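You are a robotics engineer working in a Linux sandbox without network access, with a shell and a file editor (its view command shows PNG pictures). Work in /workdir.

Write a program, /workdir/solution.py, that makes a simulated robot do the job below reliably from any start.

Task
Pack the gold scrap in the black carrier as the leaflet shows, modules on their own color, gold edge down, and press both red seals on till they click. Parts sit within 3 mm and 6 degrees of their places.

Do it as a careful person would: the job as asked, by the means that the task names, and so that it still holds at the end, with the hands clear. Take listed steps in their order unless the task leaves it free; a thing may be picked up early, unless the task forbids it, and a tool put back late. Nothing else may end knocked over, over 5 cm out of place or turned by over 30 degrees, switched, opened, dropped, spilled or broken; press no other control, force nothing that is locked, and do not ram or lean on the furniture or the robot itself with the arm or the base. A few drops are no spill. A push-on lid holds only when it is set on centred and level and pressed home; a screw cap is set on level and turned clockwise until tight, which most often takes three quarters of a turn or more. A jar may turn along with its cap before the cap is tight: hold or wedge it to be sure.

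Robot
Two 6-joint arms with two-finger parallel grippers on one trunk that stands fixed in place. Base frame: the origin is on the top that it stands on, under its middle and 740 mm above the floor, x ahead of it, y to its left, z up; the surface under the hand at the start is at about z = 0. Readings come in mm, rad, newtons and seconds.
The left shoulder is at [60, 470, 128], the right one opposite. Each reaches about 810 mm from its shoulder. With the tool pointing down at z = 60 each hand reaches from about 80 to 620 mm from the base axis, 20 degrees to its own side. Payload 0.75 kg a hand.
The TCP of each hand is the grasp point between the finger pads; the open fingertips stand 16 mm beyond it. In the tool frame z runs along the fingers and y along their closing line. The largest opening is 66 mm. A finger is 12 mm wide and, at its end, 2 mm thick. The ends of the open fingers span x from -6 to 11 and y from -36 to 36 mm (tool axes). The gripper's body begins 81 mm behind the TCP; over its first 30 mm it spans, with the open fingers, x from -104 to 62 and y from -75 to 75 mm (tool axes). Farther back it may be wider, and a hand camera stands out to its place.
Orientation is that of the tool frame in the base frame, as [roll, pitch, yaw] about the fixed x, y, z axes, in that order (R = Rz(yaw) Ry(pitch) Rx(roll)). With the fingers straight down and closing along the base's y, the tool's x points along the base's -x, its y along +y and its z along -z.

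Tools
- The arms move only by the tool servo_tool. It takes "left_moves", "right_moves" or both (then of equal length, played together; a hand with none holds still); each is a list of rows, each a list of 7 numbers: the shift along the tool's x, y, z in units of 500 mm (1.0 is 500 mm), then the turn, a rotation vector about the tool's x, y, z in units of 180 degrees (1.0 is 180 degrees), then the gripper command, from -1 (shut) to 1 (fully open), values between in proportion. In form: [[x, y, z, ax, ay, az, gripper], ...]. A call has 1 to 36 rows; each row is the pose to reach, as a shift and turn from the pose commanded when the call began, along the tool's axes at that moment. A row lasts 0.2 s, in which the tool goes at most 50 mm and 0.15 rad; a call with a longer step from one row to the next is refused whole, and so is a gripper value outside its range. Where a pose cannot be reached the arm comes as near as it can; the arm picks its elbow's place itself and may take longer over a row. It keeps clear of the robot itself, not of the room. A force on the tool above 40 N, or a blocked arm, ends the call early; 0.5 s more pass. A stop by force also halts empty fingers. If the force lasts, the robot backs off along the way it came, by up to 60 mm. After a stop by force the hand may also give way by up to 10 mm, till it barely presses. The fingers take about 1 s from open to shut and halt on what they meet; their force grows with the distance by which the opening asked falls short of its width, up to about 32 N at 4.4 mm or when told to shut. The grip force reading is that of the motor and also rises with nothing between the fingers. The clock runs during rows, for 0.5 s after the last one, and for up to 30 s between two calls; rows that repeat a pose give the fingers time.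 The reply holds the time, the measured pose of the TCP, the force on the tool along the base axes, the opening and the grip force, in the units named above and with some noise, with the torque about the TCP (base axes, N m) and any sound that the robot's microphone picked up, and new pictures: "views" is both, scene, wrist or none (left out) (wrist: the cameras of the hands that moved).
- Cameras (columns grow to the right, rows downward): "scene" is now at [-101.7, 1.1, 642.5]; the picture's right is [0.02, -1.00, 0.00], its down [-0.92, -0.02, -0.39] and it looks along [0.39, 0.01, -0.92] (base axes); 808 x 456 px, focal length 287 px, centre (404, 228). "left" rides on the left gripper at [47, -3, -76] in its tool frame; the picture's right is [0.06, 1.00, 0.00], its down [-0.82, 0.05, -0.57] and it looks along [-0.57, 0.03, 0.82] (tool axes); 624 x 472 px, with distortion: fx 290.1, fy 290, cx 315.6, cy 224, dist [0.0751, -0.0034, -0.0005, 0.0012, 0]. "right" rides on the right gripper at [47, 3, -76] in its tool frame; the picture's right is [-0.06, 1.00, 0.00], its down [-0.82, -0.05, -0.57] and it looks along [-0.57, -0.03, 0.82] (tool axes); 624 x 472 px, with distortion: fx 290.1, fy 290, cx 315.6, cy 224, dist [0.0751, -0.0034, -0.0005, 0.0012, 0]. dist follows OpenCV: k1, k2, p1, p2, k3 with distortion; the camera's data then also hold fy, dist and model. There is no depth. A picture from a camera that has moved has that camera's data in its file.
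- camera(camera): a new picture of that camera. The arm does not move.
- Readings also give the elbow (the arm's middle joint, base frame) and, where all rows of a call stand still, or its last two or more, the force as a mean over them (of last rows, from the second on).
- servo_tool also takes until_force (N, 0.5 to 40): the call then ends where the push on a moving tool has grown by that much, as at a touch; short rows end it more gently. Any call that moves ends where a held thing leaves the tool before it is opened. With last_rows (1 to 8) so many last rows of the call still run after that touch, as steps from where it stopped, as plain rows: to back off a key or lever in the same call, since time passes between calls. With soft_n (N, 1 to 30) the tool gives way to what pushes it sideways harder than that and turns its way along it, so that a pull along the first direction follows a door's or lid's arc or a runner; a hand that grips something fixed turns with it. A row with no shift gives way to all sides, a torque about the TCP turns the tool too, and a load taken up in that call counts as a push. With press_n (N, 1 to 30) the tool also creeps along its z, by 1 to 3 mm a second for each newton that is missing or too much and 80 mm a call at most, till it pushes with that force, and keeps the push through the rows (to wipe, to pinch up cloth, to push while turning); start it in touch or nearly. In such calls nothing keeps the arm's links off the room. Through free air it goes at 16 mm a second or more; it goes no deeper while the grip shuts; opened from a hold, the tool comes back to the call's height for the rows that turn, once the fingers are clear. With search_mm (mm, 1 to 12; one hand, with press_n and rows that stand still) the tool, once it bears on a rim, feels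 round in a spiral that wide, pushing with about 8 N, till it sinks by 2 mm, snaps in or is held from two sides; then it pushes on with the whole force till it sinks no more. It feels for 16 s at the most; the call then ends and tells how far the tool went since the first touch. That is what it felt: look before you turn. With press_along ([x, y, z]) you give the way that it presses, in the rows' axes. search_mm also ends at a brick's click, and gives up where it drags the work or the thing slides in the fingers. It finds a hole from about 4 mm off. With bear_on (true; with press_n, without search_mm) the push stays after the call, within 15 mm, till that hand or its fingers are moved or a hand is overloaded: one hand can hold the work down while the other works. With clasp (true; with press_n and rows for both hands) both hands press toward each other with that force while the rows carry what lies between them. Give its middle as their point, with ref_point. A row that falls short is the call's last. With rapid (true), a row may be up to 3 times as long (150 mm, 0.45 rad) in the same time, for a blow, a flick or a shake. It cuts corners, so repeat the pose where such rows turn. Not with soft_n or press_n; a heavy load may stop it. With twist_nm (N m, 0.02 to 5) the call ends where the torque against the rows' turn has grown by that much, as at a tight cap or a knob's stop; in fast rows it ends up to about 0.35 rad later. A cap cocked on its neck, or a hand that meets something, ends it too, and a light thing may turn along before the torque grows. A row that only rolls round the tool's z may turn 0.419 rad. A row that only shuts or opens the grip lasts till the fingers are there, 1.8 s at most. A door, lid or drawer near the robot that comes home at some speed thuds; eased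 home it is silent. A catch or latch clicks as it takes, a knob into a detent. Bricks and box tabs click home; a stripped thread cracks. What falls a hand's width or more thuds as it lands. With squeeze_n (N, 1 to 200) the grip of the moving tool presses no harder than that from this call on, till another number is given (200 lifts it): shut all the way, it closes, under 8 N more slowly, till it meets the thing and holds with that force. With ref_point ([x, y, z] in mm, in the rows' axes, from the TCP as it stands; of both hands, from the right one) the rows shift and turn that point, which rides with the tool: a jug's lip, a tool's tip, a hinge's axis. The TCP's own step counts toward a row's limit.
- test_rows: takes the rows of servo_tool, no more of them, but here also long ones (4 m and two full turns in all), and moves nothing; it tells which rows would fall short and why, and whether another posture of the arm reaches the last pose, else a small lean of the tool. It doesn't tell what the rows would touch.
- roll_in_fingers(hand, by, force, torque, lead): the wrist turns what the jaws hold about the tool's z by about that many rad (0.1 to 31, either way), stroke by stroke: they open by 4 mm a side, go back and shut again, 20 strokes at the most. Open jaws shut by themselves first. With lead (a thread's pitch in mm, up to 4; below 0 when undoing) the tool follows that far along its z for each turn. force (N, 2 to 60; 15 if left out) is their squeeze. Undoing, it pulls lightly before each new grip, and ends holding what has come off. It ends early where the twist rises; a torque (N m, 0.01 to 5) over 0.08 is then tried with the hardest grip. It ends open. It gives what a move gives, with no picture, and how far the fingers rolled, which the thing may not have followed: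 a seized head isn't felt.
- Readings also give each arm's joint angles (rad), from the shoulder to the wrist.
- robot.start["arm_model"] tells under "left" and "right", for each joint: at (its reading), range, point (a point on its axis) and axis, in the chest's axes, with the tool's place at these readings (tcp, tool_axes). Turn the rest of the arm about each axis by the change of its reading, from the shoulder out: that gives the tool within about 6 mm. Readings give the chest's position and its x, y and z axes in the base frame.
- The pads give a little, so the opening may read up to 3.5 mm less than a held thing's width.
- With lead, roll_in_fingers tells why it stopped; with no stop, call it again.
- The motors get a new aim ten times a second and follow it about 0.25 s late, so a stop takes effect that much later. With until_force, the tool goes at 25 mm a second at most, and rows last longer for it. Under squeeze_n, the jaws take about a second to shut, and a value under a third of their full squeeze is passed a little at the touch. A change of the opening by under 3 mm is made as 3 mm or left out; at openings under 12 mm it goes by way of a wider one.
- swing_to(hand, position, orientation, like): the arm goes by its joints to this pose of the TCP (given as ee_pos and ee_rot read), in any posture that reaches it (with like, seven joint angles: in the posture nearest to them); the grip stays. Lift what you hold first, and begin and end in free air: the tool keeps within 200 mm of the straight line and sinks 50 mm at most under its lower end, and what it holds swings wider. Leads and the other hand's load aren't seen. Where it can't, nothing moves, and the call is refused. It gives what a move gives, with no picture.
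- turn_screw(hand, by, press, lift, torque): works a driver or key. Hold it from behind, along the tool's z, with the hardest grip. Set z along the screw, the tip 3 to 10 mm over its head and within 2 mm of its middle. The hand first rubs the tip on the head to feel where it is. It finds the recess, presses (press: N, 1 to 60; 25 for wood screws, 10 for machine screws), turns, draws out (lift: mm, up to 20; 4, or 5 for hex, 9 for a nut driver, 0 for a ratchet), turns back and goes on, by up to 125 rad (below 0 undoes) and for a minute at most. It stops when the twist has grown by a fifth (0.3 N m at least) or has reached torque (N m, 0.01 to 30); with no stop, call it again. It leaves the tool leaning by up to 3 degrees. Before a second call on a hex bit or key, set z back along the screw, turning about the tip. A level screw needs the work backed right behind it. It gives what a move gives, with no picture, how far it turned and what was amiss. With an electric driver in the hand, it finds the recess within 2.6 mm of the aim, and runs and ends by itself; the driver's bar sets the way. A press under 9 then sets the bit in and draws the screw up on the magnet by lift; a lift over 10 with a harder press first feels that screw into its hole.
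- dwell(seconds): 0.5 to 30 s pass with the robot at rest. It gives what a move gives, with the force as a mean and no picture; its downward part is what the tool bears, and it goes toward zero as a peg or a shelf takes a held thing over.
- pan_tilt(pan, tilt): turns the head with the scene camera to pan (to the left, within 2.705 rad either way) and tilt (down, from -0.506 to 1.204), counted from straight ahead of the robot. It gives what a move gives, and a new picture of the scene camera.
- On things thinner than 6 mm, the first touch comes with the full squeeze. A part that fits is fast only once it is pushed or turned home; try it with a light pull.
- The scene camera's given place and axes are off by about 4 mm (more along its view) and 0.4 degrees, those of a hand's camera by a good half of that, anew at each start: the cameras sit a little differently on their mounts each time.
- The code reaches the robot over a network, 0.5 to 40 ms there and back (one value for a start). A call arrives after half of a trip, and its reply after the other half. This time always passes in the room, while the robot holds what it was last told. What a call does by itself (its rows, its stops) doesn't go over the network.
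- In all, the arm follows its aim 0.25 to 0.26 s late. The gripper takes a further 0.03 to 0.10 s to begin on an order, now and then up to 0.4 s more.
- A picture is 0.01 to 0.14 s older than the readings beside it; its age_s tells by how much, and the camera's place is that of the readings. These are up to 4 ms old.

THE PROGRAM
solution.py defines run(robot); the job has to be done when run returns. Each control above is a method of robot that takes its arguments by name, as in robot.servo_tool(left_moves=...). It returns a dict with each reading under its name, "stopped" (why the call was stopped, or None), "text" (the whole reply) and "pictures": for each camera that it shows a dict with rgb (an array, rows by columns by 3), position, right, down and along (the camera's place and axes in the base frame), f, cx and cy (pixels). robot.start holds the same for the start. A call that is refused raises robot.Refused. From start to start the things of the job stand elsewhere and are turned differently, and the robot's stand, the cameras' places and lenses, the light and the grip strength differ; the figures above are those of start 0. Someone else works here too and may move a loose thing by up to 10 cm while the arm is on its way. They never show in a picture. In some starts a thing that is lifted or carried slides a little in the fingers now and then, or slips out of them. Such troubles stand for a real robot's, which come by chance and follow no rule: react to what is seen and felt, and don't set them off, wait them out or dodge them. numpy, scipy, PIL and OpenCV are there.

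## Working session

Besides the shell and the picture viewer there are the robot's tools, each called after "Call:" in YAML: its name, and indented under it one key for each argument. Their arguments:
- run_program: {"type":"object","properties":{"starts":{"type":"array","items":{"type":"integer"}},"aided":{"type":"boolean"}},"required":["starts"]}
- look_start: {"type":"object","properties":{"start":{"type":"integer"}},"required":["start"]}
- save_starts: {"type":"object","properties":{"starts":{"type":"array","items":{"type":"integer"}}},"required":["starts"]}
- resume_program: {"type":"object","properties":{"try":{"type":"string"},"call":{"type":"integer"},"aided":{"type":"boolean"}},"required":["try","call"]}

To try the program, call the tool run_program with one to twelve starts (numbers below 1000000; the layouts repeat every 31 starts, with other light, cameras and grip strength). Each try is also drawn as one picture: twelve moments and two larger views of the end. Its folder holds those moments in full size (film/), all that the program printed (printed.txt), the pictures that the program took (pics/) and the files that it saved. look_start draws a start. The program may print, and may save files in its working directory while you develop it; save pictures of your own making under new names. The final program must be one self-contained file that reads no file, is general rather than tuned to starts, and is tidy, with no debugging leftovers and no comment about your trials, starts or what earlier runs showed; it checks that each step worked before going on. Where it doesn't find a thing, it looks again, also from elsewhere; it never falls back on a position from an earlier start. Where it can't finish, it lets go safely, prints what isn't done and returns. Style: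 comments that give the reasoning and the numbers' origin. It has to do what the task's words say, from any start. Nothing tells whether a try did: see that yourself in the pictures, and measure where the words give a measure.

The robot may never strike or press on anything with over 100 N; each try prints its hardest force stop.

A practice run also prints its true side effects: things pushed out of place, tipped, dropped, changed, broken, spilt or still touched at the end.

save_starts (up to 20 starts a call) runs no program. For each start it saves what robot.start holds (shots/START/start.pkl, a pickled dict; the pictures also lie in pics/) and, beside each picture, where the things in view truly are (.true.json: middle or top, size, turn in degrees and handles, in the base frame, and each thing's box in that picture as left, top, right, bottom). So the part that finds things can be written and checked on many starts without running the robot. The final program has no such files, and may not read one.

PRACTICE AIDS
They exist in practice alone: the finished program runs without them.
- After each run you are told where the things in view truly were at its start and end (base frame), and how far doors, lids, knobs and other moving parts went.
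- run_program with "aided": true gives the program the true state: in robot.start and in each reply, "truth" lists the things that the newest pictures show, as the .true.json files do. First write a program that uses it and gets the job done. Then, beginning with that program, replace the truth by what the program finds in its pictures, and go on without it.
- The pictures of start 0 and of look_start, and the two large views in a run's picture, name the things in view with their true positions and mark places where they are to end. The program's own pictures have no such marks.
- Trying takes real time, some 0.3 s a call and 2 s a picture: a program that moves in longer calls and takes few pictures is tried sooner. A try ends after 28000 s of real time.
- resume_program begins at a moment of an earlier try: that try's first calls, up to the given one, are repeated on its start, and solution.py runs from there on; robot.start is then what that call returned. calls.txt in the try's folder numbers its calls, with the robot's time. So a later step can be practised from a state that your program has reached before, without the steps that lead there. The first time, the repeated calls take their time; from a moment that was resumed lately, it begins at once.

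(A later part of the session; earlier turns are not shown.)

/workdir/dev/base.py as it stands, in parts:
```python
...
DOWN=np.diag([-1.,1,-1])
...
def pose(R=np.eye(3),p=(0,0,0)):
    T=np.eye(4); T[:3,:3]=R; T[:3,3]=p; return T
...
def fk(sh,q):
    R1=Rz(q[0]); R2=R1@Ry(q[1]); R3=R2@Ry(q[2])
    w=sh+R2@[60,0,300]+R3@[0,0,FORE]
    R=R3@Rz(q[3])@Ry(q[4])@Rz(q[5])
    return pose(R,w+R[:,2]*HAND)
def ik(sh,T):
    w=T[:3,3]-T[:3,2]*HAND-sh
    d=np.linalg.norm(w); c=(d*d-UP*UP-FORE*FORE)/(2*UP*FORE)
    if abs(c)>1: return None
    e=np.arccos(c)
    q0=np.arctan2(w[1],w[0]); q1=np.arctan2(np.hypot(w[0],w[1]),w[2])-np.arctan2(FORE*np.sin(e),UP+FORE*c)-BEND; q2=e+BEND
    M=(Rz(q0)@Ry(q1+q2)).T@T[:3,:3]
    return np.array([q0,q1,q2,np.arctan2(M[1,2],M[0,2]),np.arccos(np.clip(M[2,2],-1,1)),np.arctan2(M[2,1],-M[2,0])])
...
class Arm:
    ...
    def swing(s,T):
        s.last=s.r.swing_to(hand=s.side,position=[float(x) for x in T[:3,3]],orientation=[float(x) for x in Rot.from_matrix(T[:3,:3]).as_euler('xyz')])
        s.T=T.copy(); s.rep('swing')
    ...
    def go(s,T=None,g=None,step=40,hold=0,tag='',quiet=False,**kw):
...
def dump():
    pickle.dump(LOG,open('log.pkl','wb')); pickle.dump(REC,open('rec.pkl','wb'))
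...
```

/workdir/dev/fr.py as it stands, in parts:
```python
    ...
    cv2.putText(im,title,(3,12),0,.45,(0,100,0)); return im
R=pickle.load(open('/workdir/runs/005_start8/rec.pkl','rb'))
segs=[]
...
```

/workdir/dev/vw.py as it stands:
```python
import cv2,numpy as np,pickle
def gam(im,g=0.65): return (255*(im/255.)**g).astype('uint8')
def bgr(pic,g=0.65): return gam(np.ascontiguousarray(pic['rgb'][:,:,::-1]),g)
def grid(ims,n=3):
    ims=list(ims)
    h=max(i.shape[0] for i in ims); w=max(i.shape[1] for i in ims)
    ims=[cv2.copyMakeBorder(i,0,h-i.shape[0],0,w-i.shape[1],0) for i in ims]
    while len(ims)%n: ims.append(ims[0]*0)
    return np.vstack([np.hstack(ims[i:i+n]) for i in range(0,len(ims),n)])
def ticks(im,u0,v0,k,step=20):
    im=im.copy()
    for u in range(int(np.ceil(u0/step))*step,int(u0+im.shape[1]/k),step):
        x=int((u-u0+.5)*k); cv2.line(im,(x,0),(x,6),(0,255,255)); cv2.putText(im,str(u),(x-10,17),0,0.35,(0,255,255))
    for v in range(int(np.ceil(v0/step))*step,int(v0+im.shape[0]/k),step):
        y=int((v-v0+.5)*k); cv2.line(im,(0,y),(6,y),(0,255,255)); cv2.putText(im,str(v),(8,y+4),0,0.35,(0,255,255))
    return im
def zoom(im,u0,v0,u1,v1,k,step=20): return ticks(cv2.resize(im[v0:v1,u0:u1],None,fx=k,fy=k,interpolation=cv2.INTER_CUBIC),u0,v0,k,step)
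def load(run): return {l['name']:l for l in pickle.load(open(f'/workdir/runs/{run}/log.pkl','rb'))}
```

View /workdir/v/a.png

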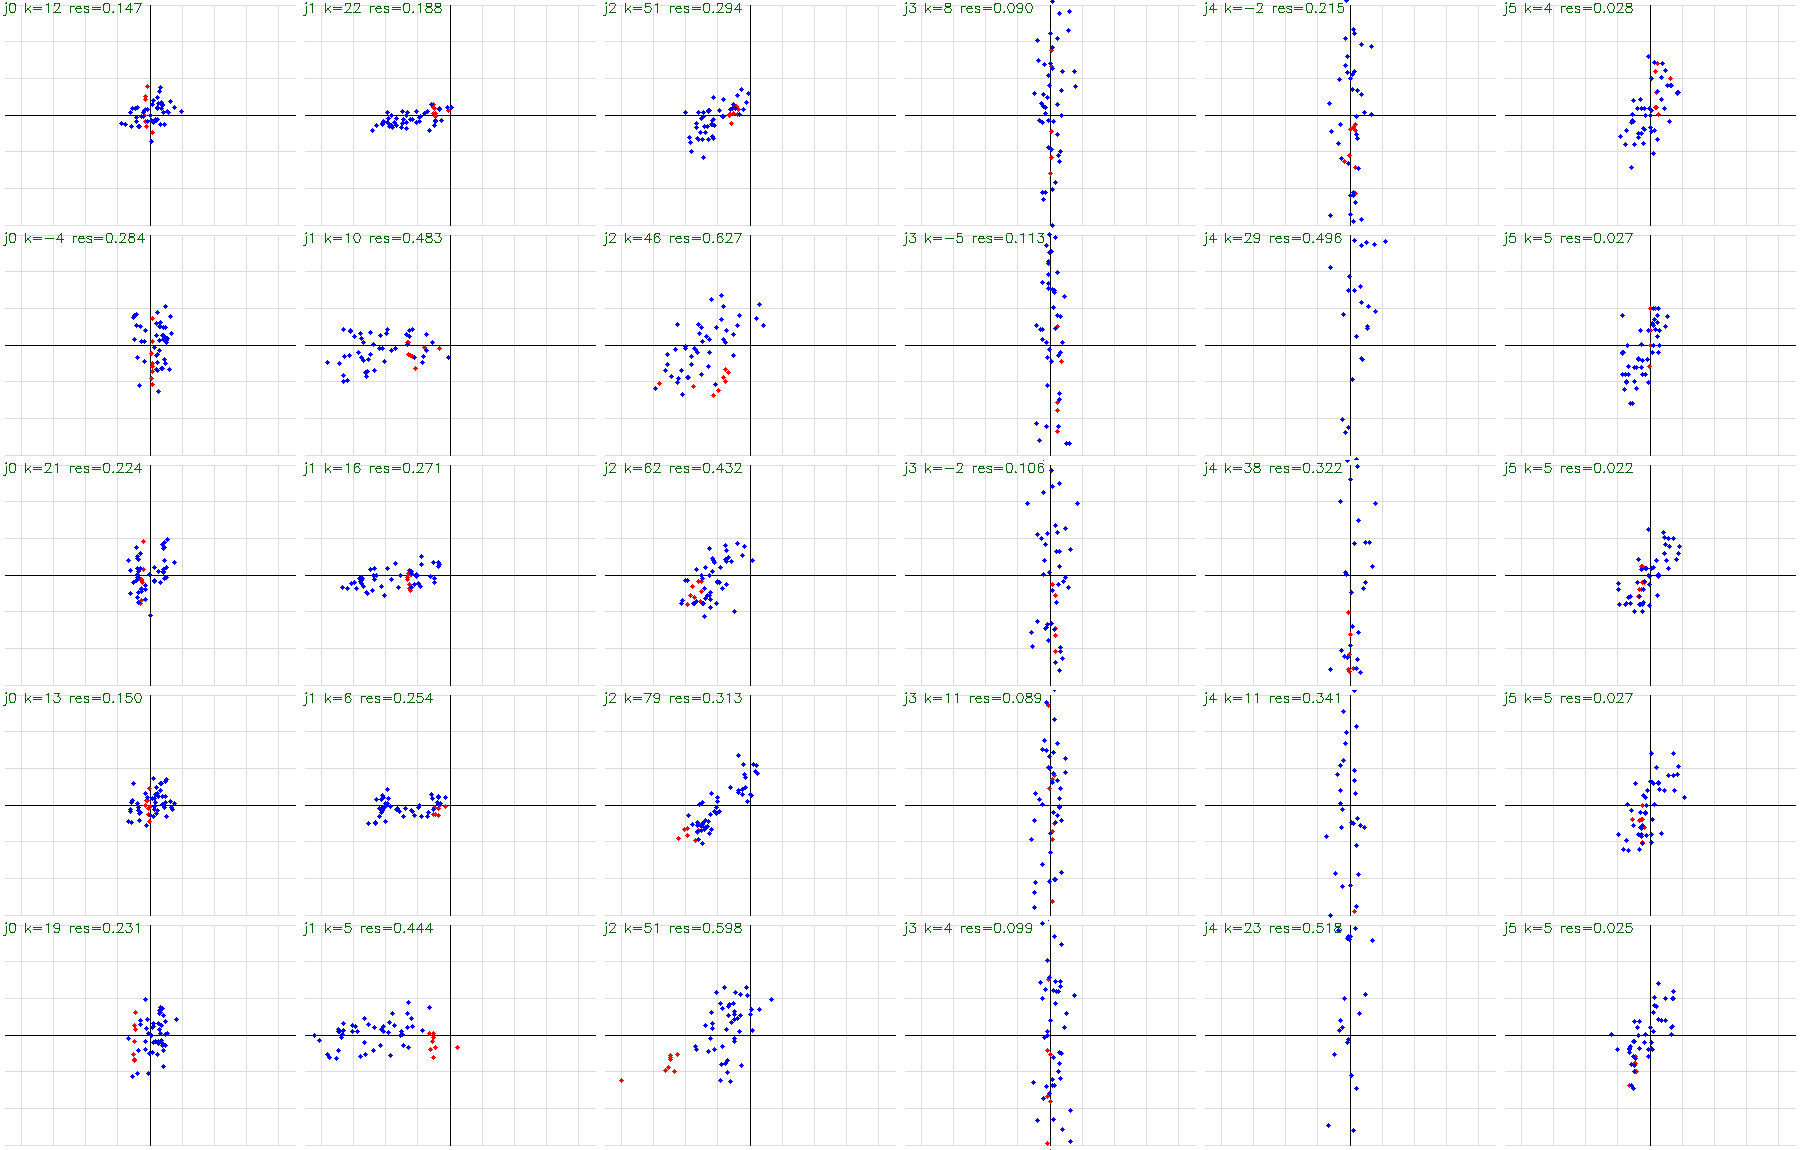

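```bash
cd /workdir; cat > dev/fr2.py <<'EOF'
exec(open('/workdir/dev/fr.py').read().split("ims=[]")[0])
np.set_printoptions(precision=0,floatmode='fixed',sign=' ',formatter={'float':lambda x:f'{x:4.0f}'})
for s in (segs[1],):
    for i,(a,b) in enumerate(zip(s[7:],s[8:])):
        print(i%2,'dcmd',(b['qc']-a['qc'])*1e3,'dq',(b['qr']-a['qr'])*1e3,'cmd-q',(b['qc']-b['qr'])*1e3,'%.1f'%(b['t']-a['t']))
EOF
python3 dev/fr2.py
```

```text
ik-vs-joint [-0.07 -1.73  1.98  0.05 -0.6   0.21] [0.81 0.83 1.24 1.04 1.19 1.66]
0 dcmd [   9  -19   11   -4    4  -18] dq [   5    0    2    0   -2  -10] cmd-q [   4  -33    5   -2    1   -6] 0.7
1 dcmd [  10   24   13    8  -44    4] dq [   9    6   12    7  -38    0] cmd-q [   5  -15    6   -1   -5   -2] 0.9
0 dcmd [  -2  -13    1    6   -0   -6] dq [   0    0    4    4   -4   -2] cmd-q [   3  -27    3    1   -1   -7] 0.8
1 dcmd [   2   -3    3    0    0   -1] dq [   1   -2    9    0   -1    0] cmd-q [   4  -29   -3    1   -0   -7] 0.9
0 dcmd [   1    1   -2   -2    1    2] dq [   0    0    0    0    0    0] cmd-q [   6  -28   -5   -1    0   -5] 0.7
1 dcmd [  -1    8   -8    1   -1    4] dq [   0    0    0    0    0    0] cmd-q [   4  -19  -12   -0   -0   -1] 0.9
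0 dcmd [   1   -1    1   -1    1   -2] dq [   0    0    0    0   -2    0] cmd-q [   5  -20  -11   -1    2   -3] 0.8
1 dcmd [   2   -5   -3    0    3    1] dq [   4    0   -2    0    7    0] cmd-q [   4  -25  -13   -1   -2   -3] 0.9
0 dcmd [  -3   -1   -0    4    1   -3] dq [   0    0   -2    0   -2    0] cmd-q [   1  -26  -11    3    2   -6] 0.7
1 dcmd [  12   -4   -9   10   -0   -3] dq [  10    0   -5   12    4   -2] cmd-q [   3  -30  -14    1   -3   -7] 0.9
0 dcmd [   2    3   -4    4    2   -1] dq [   0    0   -2    0    0    0] cmd-q [   5  -27  -17    5   -1   -7] 0.8
1 dcmd [  -5  -10    1   -5   -5    6] dq [   0    0    0    2   -7   -2] cmd-q [  -0  -36  -15   -1    1    0] 0.9
0 dcmd [  -2    7   14   -8   -1    7] dq [   0    0    5   -7   -6    2] cmd-q [  -3  -29   -7   -2    6    5] 0.7
1 dcmd [   9    5   21  -15    0  -12] dq [   2   -2   21  -16    0   -3] cmd-q [   4  -22   -6   -1    6   -4] 0.9
0 dcmd [ -10  -10  -20   -9    0    5] dq [  -2    0   -5   -7    0   -2] cmd-q [  -4  -32  -21   -3    6    3] 0.9
1 dcmd [  10  -10   -4   -8    7    1] dq [  -1   -7   -2   -9    7    0] cmd-q [   7  -35  -23   -2    6    4] 0.9
0 dcmd [  -2    1    1   -1    1   -3] dq [   0    0   -1    0    2    0] cmd-q [   5  -34  -21   -3    5    1] 0.7
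1 dcmd [   4   -4    3   -2    2   -1] dq [   5   -8    0   -3    2    0] cmd-q [   4  -30  -18   -2    6    0] 0.9
0 dcmd [   1   22   -6  -19  -11    3] dq [   0    0   -2  -18   -7    0] cmd-q [   4   -8  -22   -3    2    3] 0.8
1 dcmd [  -5   15   20    0   -0   19] dq [   0   17    5   -1   -2   19] cmd-q [  -1   -9   -7   -2    4    3] 0.9
0 dcmd [  -4   32   -7    0    0   15] dq [   0   30    4   -2   -7   16] cmd-q [  -4   -8  -18   -0   11    2] 0.7
1 dcmd [  -2   -0   -3    2    1   -0] dq [   0    3   -4    0    9    0] cmd-q [  -6  -11  -17    2    3    2] 0.9
0 dcmd [ -18    0   -1   -2   10   15] dq [ -21    0    0    0    7   12] cmd-q [  -3  -11  -18   -0    6    5] 0.8
1 dcmd [   5   -0   11    9   -4    1] dq [   0    2    0    7    2    3] cmd-q [   2  -13   -7    2    1    3] 0.9
0 dcmd [  -0    0    1    2   -0   -1] dq [   0    0    0    0    0    0] cmd-q [   1  -13   -6    4    0    2] 0.7
1 dcmd [  -5   -9    5   -1    6   -9] dq [   0    0    0    0    3    0] cmd-q [  -3  -22   -1    3    3   -7] 1.0
0 dcmd [  -2    3    0    1   -2   -0] dq [   0    0    4    0   -3    0] cmd-q [  -5  -18   -5    4    4   -7] 0.7
1 dcmd [  -2   -3  -25   -6   -1   11] dq [  -3    0   -7    2   -2    0] cmd-q [  -4  -22  -24   -4    5    3] 0.9
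0 dcmd [   8   -4   -3   -5    3    4] dq [   0    0  -11   -4    3    0] cmd-q [   4  -25  -15   -5    5    7] 0.7
1 dcmd [   3   -1    0   -0   -2   -1] dq [   3    0   -5   -2    4    4] cmd-q [   4  -27  -10   -3   -1    2] 1.0
0 dcmd [  16    0  -16    2    3   -9] dq [  19    0   -9   -1    0   -2] cmd-q [   2  -27  -17   -0    2   -6] 0.7
1 dcmd [   7  -38   -4    9  -14    5] dq [   2  -25   -7    8  -11    0] cmd-q [   7  -40  -14    1   -1   -1] 0.9
0 dcmd [   0  -28  -15   17    4   -0] dq [   2  -31   -5   18    0    0] cmd-q [   5  -37  -23    1    3   -1] 0.7
1 dcmd [   0    2   -2   -1    0   -1] dq [   0    0   -2    0    2    0] cmd-q [   5  -34  -24   -0    1   -2] 0.9
0 dcmd [   0   -2   39   26   -4   -2] dq [   1   -3   23   22   -7    0] cmd-q [   4  -34   -8    4    4   -4] 0.8
1 dcmd [   0    0   -2   -0    2   -1] dq [   0    0    3    0    0    0] cmd-q [   4  -34  -13    4    5   -5] 0.9
0 dcmd [   0    0   28    9    5   -5] dq [   0   -2   23   13    2   -5] cmd-q [   4  -32   -8   -0    8   -5] 0.7
1 dcmd [   0   16   -4  -22    5  -16] dq [   0    0    0  -20    7  -17] cmd-q [   4  -15  -13   -3    7   -4] 1.0
0 dcmd [  -1    1    4    1    2   -3] dq [   0    0    2   -1    9    0] cmd-q [   3  -15  -11   -1   -1   -6] 0.7
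1 dcmd [  -0    2    0    2   11   -7] dq [   0    0    3    0    0  -11] cmd-q [   3  -12  -13    1   11   -2] 0.9
0 dcmd [   1  -12    0   -2  -13    7] dq [   0    0    0    0   -4    0] cmd-q [   4  -25  -13   -2    1    4] 0.7
1 dcmd [  -4   -7   -8    2   21   -2] dq [   0   -2    0    0    9    0] cmd-q [  -0  -30  -21    0   13    2] 1.0
0 dcmd [   4    5    8   -3    5   -0] dq [   0    0    0   -2   14    0] cmd-q [   4  -24  -13   -1    5    1] 0.7
1 dcmd [   0   -3   -2    3   -0   -1] dq [   0   -2    0    0    7    0] cmd-q [   4  -25  -16    2   -3    1] 0.9
0 dcmd [  -8   27  -25   -2    5   -1] dq [   0    4  -14    0   -4    0] cmd-q [  -4   -3  -27   -0    6   -1] 0.7
```

```bash
cd /workdir; cat dev/base.py > solution.py; cat >> solution.py <<'EOF'
def run(robot):
    R=Arm(robot,'right'); L=Arm(robot,'left'); L.swing(pose(DOWN,[330,400,200]))
    R.swing(pose(DOWN,[300,-450,220]))
    A=R
    for base,hold,step in (([250,20,100],4,40),([250,20,100],12,40),([250,20,100],1,0.5),([300,-300,100],6,40)):
        rng=np.random.default_rng(0)
        A.go(pose(DOWN,base),tag='base',quiet=True)
        for i in range(7): A.go(tag='still',quiet=True)
        q0=ik(A.sh,A.T); d=np.zeros(6)
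        for i in range(45):
            d=np.clip(d+rng.normal(size=6)*rng.choice([.003,.01,.02])*[.6,1,1,.7,.7,.7],-.04,.04)
            A.go(fk(A.sh,q0+d),tag='rnd',quiet=True,hold=hold,step=step)
    dump()
EOF
```

```text
(no output)
```

Call:
run_program:
  starts: [8]

```text
start 8: the program ran to its end; ended at 504 s after 217 calls; force stops 0; side effects: none; picture: runs/006_start8/film.png
truly, at the start (base frame, mm): shipping carrier middle [197.0, 30.0, 26.0], turned -102.0 degrees; memory module middle [285.0, -231.0, 23.0], turned -90.0 degrees; memory module middle [285.0, -309.0, 23.0], turned -90.0 degrees; memory module middle [285.0, -257.0, 23.0], turned -90.0 degrees; memory module middle [285.0, -335.0, 23.0], turned -90.0 degrees; memory module middle [285.0, -205.0, 23.0], turned -90.0 degrees; memory module middle [285.0, -283.0, 23.0], turned -90.0 degrees; large ceramic chip middle [435.0, -172.0, 20.0], turned -94.0 degrees; large ceramic chip middle [425.0, -312.0, 20.0], turned -92.0 degrees; small ceramic chip middle [430.0, -245.0, 20.0], turned -90.0 degrees; small ceramic chip middle [436.0, -383.0, 20.0], turned -78.0 degrees; keeper bar middle [379.0, 119.0, 8.0], turned -76.0 degrees; carrier lid middle [330.0, 382.0, 37.0], turned -169.0 degrees; press seal middle [451.0, 4.0, 9.0], turned -109.0 degrees; press seal middle [633.0, -241.0, 9.0], turned -82.0 degrees; packing leaflet middle [619.0, 20.0, 133.0], turned -90.0 degrees
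truly, at the end (base frame, mm): shipping carrier middle [197.0, 30.0, 26.0], turned -102.0 degrees; memory module middle [285.0, -231.0, 23.0], turned -90.0 degrees; memory module middle [285.0, -309.0, 23.0], turned -90.0 degrees; memory module middle [285.0, -257.0, 23.0], turned -90.0 degrees; memory module middle [285.0, -335.0, 23.0], turned -90.0 degrees; memory module middle [285.0, -205.0, 23.0], turned -90.0 degrees; memory module middle [285.0, -283.0, 23.0], turned -90.0 degrees; large ceramic chip middle [435.0, -172.0, 20.0], turned -94.0 degrees; large ceramic chip middle [425.0, -312.0, 20.0], turned -92.0 degrees; small ceramic chip middle [430.0, -245.0, 20.0], turned -90.0 degrees; small ceramic chip middle [436.0, -383.0, 20.0], turned -78.0 degrees; keeper bar middle [379.0, 119.0, 8.0], turned -76.0 degrees; carrier lid middle [330.0, 382.0, 37.0], turned -169.0 degrees; press seal middle [451.0, 4.0, 9.0], turned -109.0 degrees; press seal middle [633.0, -241.0, 9.0], turned -82.0 degrees; hank of wire middle [671.0, -369.0, 6.0], turned -43.0 degrees
l swing t 1.8 cmd [330. 400. 200.] err [ 0.8 -2.1 -4.7] dq [-5.2 20.2 -3.1 -1.9  4.2 -4.3] F [2.5, 0.0, 0.9] w 66.0 0.0
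r swing t 3.3 cmd [ 300. -450.  220.] err [ 1.3  0.4 -3.2] dq [ 3.  15.7 -2.  -2.2  2.5  3.6] F [1.3, 0.2, 1.3] w 66.0 0.0
```

```bash
cd /workdir; sed -i 's/005_start8/006_start8/' dev/fr.py; python3 - <<'EOF'
exec(open('/workdir/dev/fr.py').read().split("ims=[]\nfor s in segs:\n    sh=")[0])
EOF
```

```text
ik-vs-joint [ 0.01 -1.8   2.02 -0.56 -0.58  0.82] [0.7  0.85 1.25 0.86 1.11 0.97]
base 6.4 [  2.   4.  32.   0. -12.  -5.] [ -3.   -5.4 -11.5]
still 7.1 [ 2.  8. 25.  0. -9. -4.] [ -2.7  -4.1 -11.4]
still 7.8 [ 2.  9. 24.  0. -9. -4.] [ -2.7  -4.  -11.4]
still 8.6 [ 2.  9. 24.  0. -9. -4.] [ -2.7  -3.9 -11.3]
still 9.3 [ 2.  9. 24.  0. -9. -4.] [ -2.7  -3.9 -11.3]
still 10.0 [ 2.  9. 24.  0. -9. -4.] [ -2.7  -3.8 -11.3]
still 10.8 [ 2.  9. 24.  0. -9. -4.] [ -2.7  -3.7 -11.3]
still 11.5 [ 2.  9. 22.  0. -9. -4.] [ -2.6  -3.6 -11.3]
base 81.1 [ 3. 11. -1.  0.  0.  5.] [-1.5 -0.1 -5.2]
still 81.8 [ 3. 13.  1. -2.  2.  5.] [-1.4 -0.9 -6.2]
still 82.5 [ 3. 13.  1. -2.  2.  5.] [-1.4 -1.  -6.4]
still 83.3 [ 3. 13.  1. -2.  2.  5.] [-1.4 -1.1 -6.5]
still 84.0 [ 3. 13.  1. -2.  3.  3.] [-1.5 -1.4 -6.7]
still 84.7 [ 3. 13.  1. -2.  3.  3.] [-1.5 -1.4 -6.7]
still 85.4 [ 3. 13.  1. -2.  3.  3.] [-1.5 -1.2 -6.7]
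still 86.2 [ 3. 14.  1. -2.  3.  3.] [-1.5 -1.3 -6.8]
base 228.0 [ 2. 11.  3.  2. -2.  0.] [-1.6 -0.6 -6.7]
still 228.7 [ 2. 14.  3.  0.  2.  0.] [-1.3 -1.7 -8.7]
still 229.4 [ 2. 16.  3.  0.  2.  0.] [-1.3 -1.7 -8.7]
still 230.1 [ 2. 16.  3.  0.  2.  0.] [-1.3 -1.7 -8.8]
still 230.9 [ 2. 16.  3.  0.  2.  0.] [-1.3 -1.7 -8.9]
still 231.6 [ 2. 16.  3.  0.  2.  0.] [-1.3 -1.7 -9. ]
still 232.3 [ 2. 16.  3.  0.  2.  0.] [-1.3 -1.7 -9. ]
still 233.0 [ 2. 16.  3.  0.  2.  0.] [-1.3 -1.7 -9.1]
base 412.6 [11. 19.  2. -2. -3. 19.] [-2.2  1.7 -5.6]
still 413.3 [11. 17.  4. -2. -3. 18.] [-2.4  1.3 -5.8]
still 414.1 [11. 17.  4. -2. -3. 18.] [-2.5  1.2 -5.8]
still 414.8 [11. 17.  4. -2. -3. 12.] [-2.7  1.  -5.8]
still 415.5 [11. 17.  4. -2. -3. 12.] [-2.7  1.  -5.8]
still 416.2 [11. 17.  4. -2. -3. 12.] [-2.8  0.9 -5.8]
still 417.0 [11. 17.  4. -2. -3. 12.] [-2.8  0.8 -5.8]
still 417.7 [11. 17.  4. -2. -3. 12.] [-2.8  0.8 -5.8]
```

View /workdir/v/a.png

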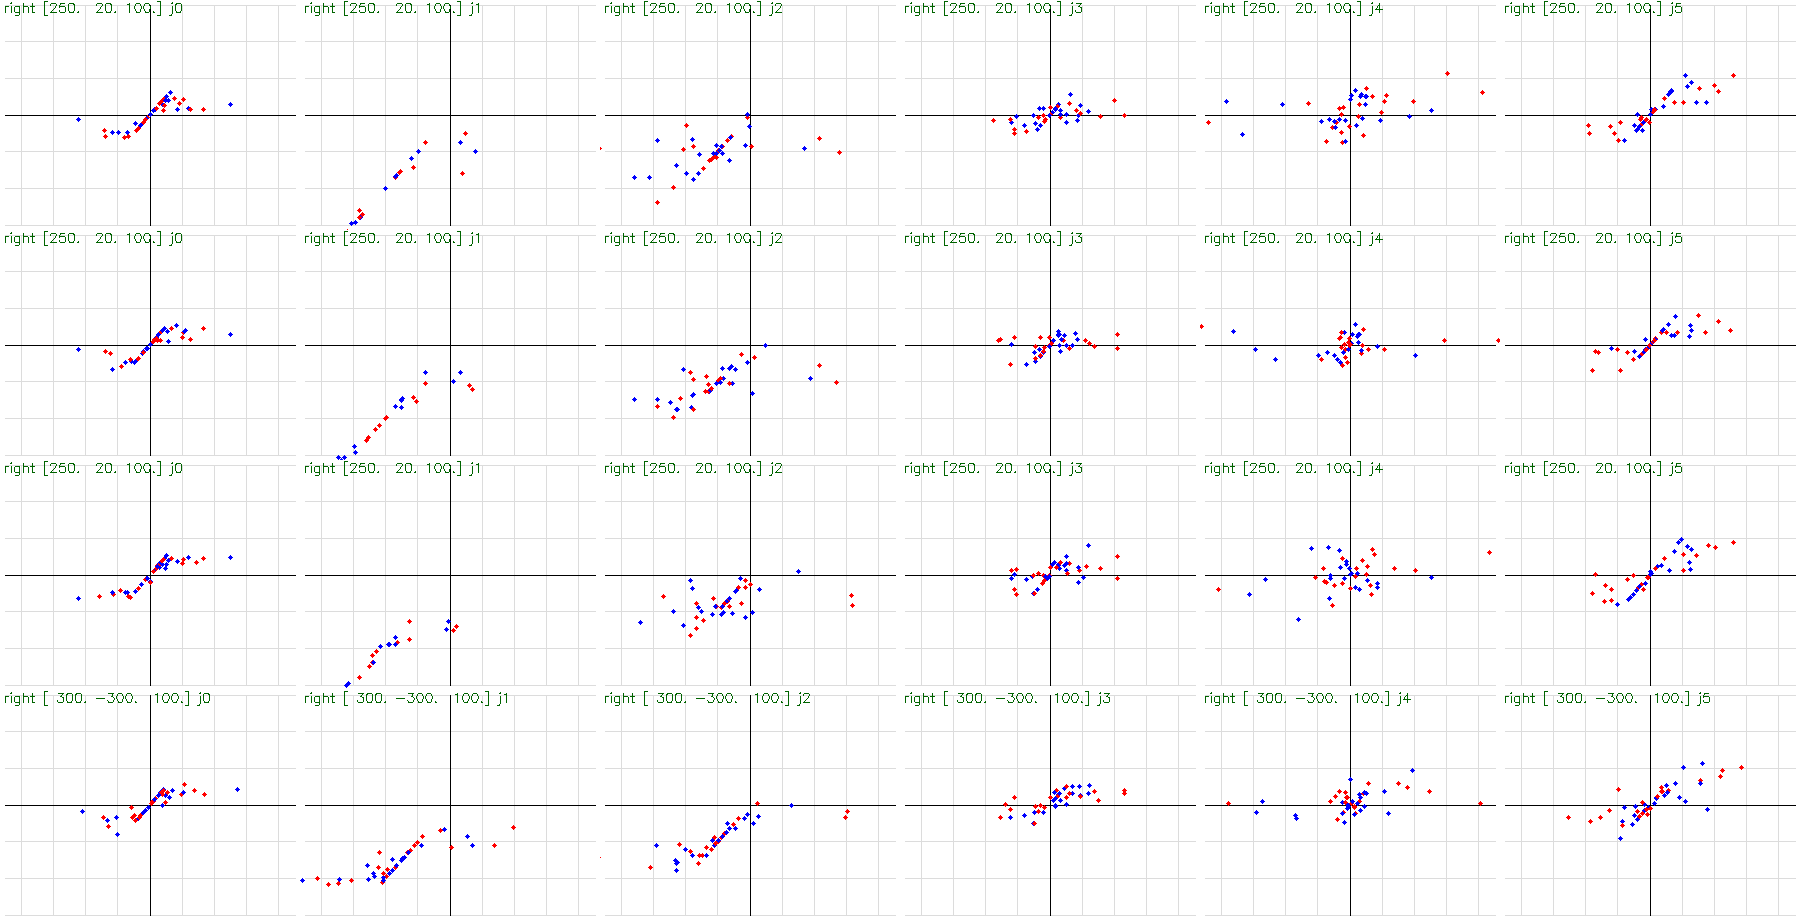

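```bash
cd /workdir; ls -la . dev runs; cat dev/base.py
```

```text
.:
total 60
drwxr-xr-x  8 agent agent  4096 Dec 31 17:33 .
drwxr-xr-x 22 root  root   4096 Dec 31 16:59 ..
drwxr-xr-x  2 agent agent  4096 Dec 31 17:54 dev
-rw-r--r--  1 agent agent 17979 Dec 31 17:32 layouts.txt
drwxr-xr-x  2 agent agent  4096 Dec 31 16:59 pics
drwxr-xr-x  7 agent agent  4096 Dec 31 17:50 runs
drwxr-xr-x 33 agent agent  4096 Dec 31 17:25 shots
-rw-r--r--  1 agent agent  4893 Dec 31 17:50 solution.py
drwxr-xr-x  3 agent agent  4096 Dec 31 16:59 start0
drwxr-xr-x  3 agent agent  4096 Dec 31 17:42 v

dev:
total 84
drwxr-xr-x 2 agent agent  4096 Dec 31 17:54 .
drwxr-xr-x 8 agent agent  4096 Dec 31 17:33 ..
-rw-r--r-- 1 agent agent  4242 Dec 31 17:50 base.py
-rw-r--r-- 1 agent agent  4673 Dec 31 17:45 car.pkl
-rw-r--r-- 1 agent agent   932 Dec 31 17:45 car1.py
-rw-r--r-- 1 agent agent  1995 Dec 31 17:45 car2.py
-rw-r--r-- 1 agent agent  1103 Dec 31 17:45 car3.py
-rw-r--r-- 1 agent agent  4209 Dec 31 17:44 fing.py
-rw-r--r-- 1 agent agent  7062 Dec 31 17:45 fit0.py
-rw-r--r-- 1 agent agent  1976 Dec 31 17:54 fr.py
-rw-r--r-- 1 agent agent   357 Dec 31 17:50 fr2.py
-rw-r--r-- 1 agent agent  1475 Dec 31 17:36 k1.py
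-rw-r--r-- 1 agent agent  1967 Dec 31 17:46 kin.py
-rw-r--r-- 1 agent agent 10425 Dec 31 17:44 mounts.pkl
-rw-r--r-- 1 agent agent  1151 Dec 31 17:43 vw.py

runs:
total 28
drwxr-xr-x 7 agent agent 4096 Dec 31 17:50 .
drwxr-xr-x 8 agent agent 4096 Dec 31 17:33 ..
drwxr-xr-x 4 agent agent 4096 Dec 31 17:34 003_start0
drwxr-xr-x 4 agent agent 4096 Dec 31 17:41 004_start8
drwxr-xr-x 4 agent agent 4096 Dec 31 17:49 005_start3
drwxr-xr-x 4 agent agent 4096 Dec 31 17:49 005_start8
drwxr-xr-x 4 agent agent 4096 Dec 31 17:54 006_start8
import numpy as np, cv2, pickle, time
from scipy.spatial.transform import Rotation as Rot
np.set_printoptions(suppress=True,precision=2,linewidth=200)
DOWN=np.diag([-1.,1,-1])
def Rz(a): return Rot.from_euler('z',a).as_matrix()
def Ry(a): return Rot.from_euler('y',a).as_matrix()
def Rx(a): return Rot.from_euler('x',a).as_matrix()
def pose(R=np.eye(3),p=(0,0,0)):
    T=np.eye(4); T[:3,:3]=R; T[:3,3]=p; return T
def inv(T): return pose(T[:3,:3].T,-T[:3,:3].T@T[:3,3])
def rv(R): return Rot.from_matrix(R[:3,:3]).as_rotvec()
def wrap(a): return (a+np.pi)%(2*np.pi)-np.pi
UP,FORE,HAND,BEND=np.hypot(300,60),300.,199.74,np.arctan2(60,300)
LO=np.array([-3.054,-1.815,0.2,-3.054,-1.83,-3.054]); HI=np.array([3.054,1.22,3.1,3.054,2.199,3.054])
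def fk(sh,q):
    R1=Rz(q[0]); R2=R1@Ry(q[1]); R3=R2@Ry(q[2])
    w=sh+R2@[60,0,300]+R3@[0,0,FORE]
    R=R3@Rz(q[3])@Ry(q[4])@Rz(q[5])
    return pose(R,w+R[:,2]*HAND)
def ik(sh,T):
    w=T[:3,3]-T[:3,2]*HAND-sh
    d=np.linalg.norm(w); c=(d*d-UP*UP-FORE*FORE)/(2*UP*FORE)
    if abs(c)>1: return None
    e=np.arccos(c)
    q0=np.arctan2(w[1],w[0]); q1=np.arctan2(np.hypot(w[0],w[1]),w[2])-np.arctan2(FORE*np.sin(e),UP+FORE*c)-BEND; q2=e+BEND
    M=(Rz(q0)@Ry(q1+q2)).T@T[:3,:3]
    return np.array([q0,q1,q2,np.arctan2(M[1,2],M[0,2]),np.arccos(np.clip(M[2,2],-1,1)),np.arctan2(M[2,1],-M[2,0])])
REC=[]
class Arm:
    def __init__(s,robot,side):
        s.r=robot; s.side=side; s.last=robot.start
        s.sh=np.array([60,470. if side=='left' else -470.,128])
        s.T=s.meas(); s.g=1.
    def meas(s):
        return pose(Rot.from_euler('xyz',s.last[s.side+'_ee_rot']).as_matrix(),s.last[s.side+'_ee_pos'])
    def ok(s,T):
        q=ik(s.sh,T); return q is not None and (q>LO+0.02).all() and (q<HI-0.02).all() and q[2]>0.35
    def swing(s,T):
        s.last=s.r.swing_to(hand=s.side,position=[float(x) for x in T[:3,3]],orientation=[float(x) for x in Rot.from_matrix(T[:3,:3]).as_euler('xyz')])
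        s.T=T.copy(); s.rep('swing')
    def rep(s,tag='',quiet=False):
        M=s.meas(); qc=ik(s.sh,s.T); qm=ik(s.sh,M)
        REC.append(dict(side=s.side,tag=tag,T=s.T.copy(),M=M,F=s.last[s.side+'_force'],Mo=s.last[s.side+'_moment'],t=s.last['time'],w=s.last[s.side+"_width"],q=s.last[s.side+"_joint angles"]))
        if not quiet: print(s.side[0],tag,'t',s.last['time'],'cmd',s.T[:3,3].round(1),'err',(M-s.T)[:3,3].round(1),'dq',None if qc is None or qm is None else ((qm-qc)*1000).round(1),'F',s.last[s.side+'_force'],'w',s.last[s.side+'_width'],s.last[s.side+'_grasp_force'])
    def go(s,T=None,g=None,step=40,hold=0,tag='',quiet=False,**kw):
        T=s.T if T is None else T
        if not s.ok(T): print('UNREACHABLE',T[:3,3],ik(s.sh,T)); return None
        if g is not None: s.g=g
        while True:
            D=inv(s.T)@T; d=D[:3,3]; w=rv(D)
            n=int(max(1,np.ceil(np.linalg.norm(d)/step),np.ceil(np.linalg.norm(w)/0.14)))
            m=min(n,36-hold)
            rows=[[*(d*k/n/500),*(w*k/n/np.pi),s.g] for k in range(1,m+1)]
            rows+=[rows[-1]]*hold
            s.last=s.r.servo_tool(**{s.side+'_moves':[[float(x) for x in r] for r in rows]},**kw)
            s.T=s.T@pose(Rot.from_rotvec(w*m/n).as_matrix(),d*m/n)
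            odd=s.last['stopped'] or 'reach' in s.last['text']
            if odd: print([l for l in s.last['text'].split('\n') if not l.startswith(('left_','right_','chest','head'))]); s.T=s.meas()
            if m==n or odd: break
        s.rep(tag,quiet)
        return s.last
LOG=[]
def snap(robot,cam,name,arm=None):
    r=robot.camera(camera=cam)
    LOG.append(dict(name=name,cam=cam,pic=r['pictures'][cam],truth=r.get('truth'),M=None if arm is None else arm.meas(),w=None if arm is None else arm.last[arm.side+'_width']))
    return r
def dump():
    pickle.dump(LOG,open('log.pkl','wb')); pickle.dump(REC,open('rec.pkl','wb'))
def aim(at,dist,yaw,pitch):
    """tool pose whose camera looks at 'at' from dist, heading yaw, looking down by pitch"""
    R=Rz(yaw)@Ry(pitch-np.radians(55))@DOWN
    along=R@[-0.574,0,0.819]
    return pose(R,np.array(at)-along*dist-R@[47,0,-76])
def jac(sh,q):
    T=fk(sh,q); J=[]
    for e in np.eye(6):
        U=fk(sh,q+1e-6*e); J.append(np.r_[(U-T)[:3,3],rv(U@inv(T))]/1e-6)
    return np.array(J).T
```

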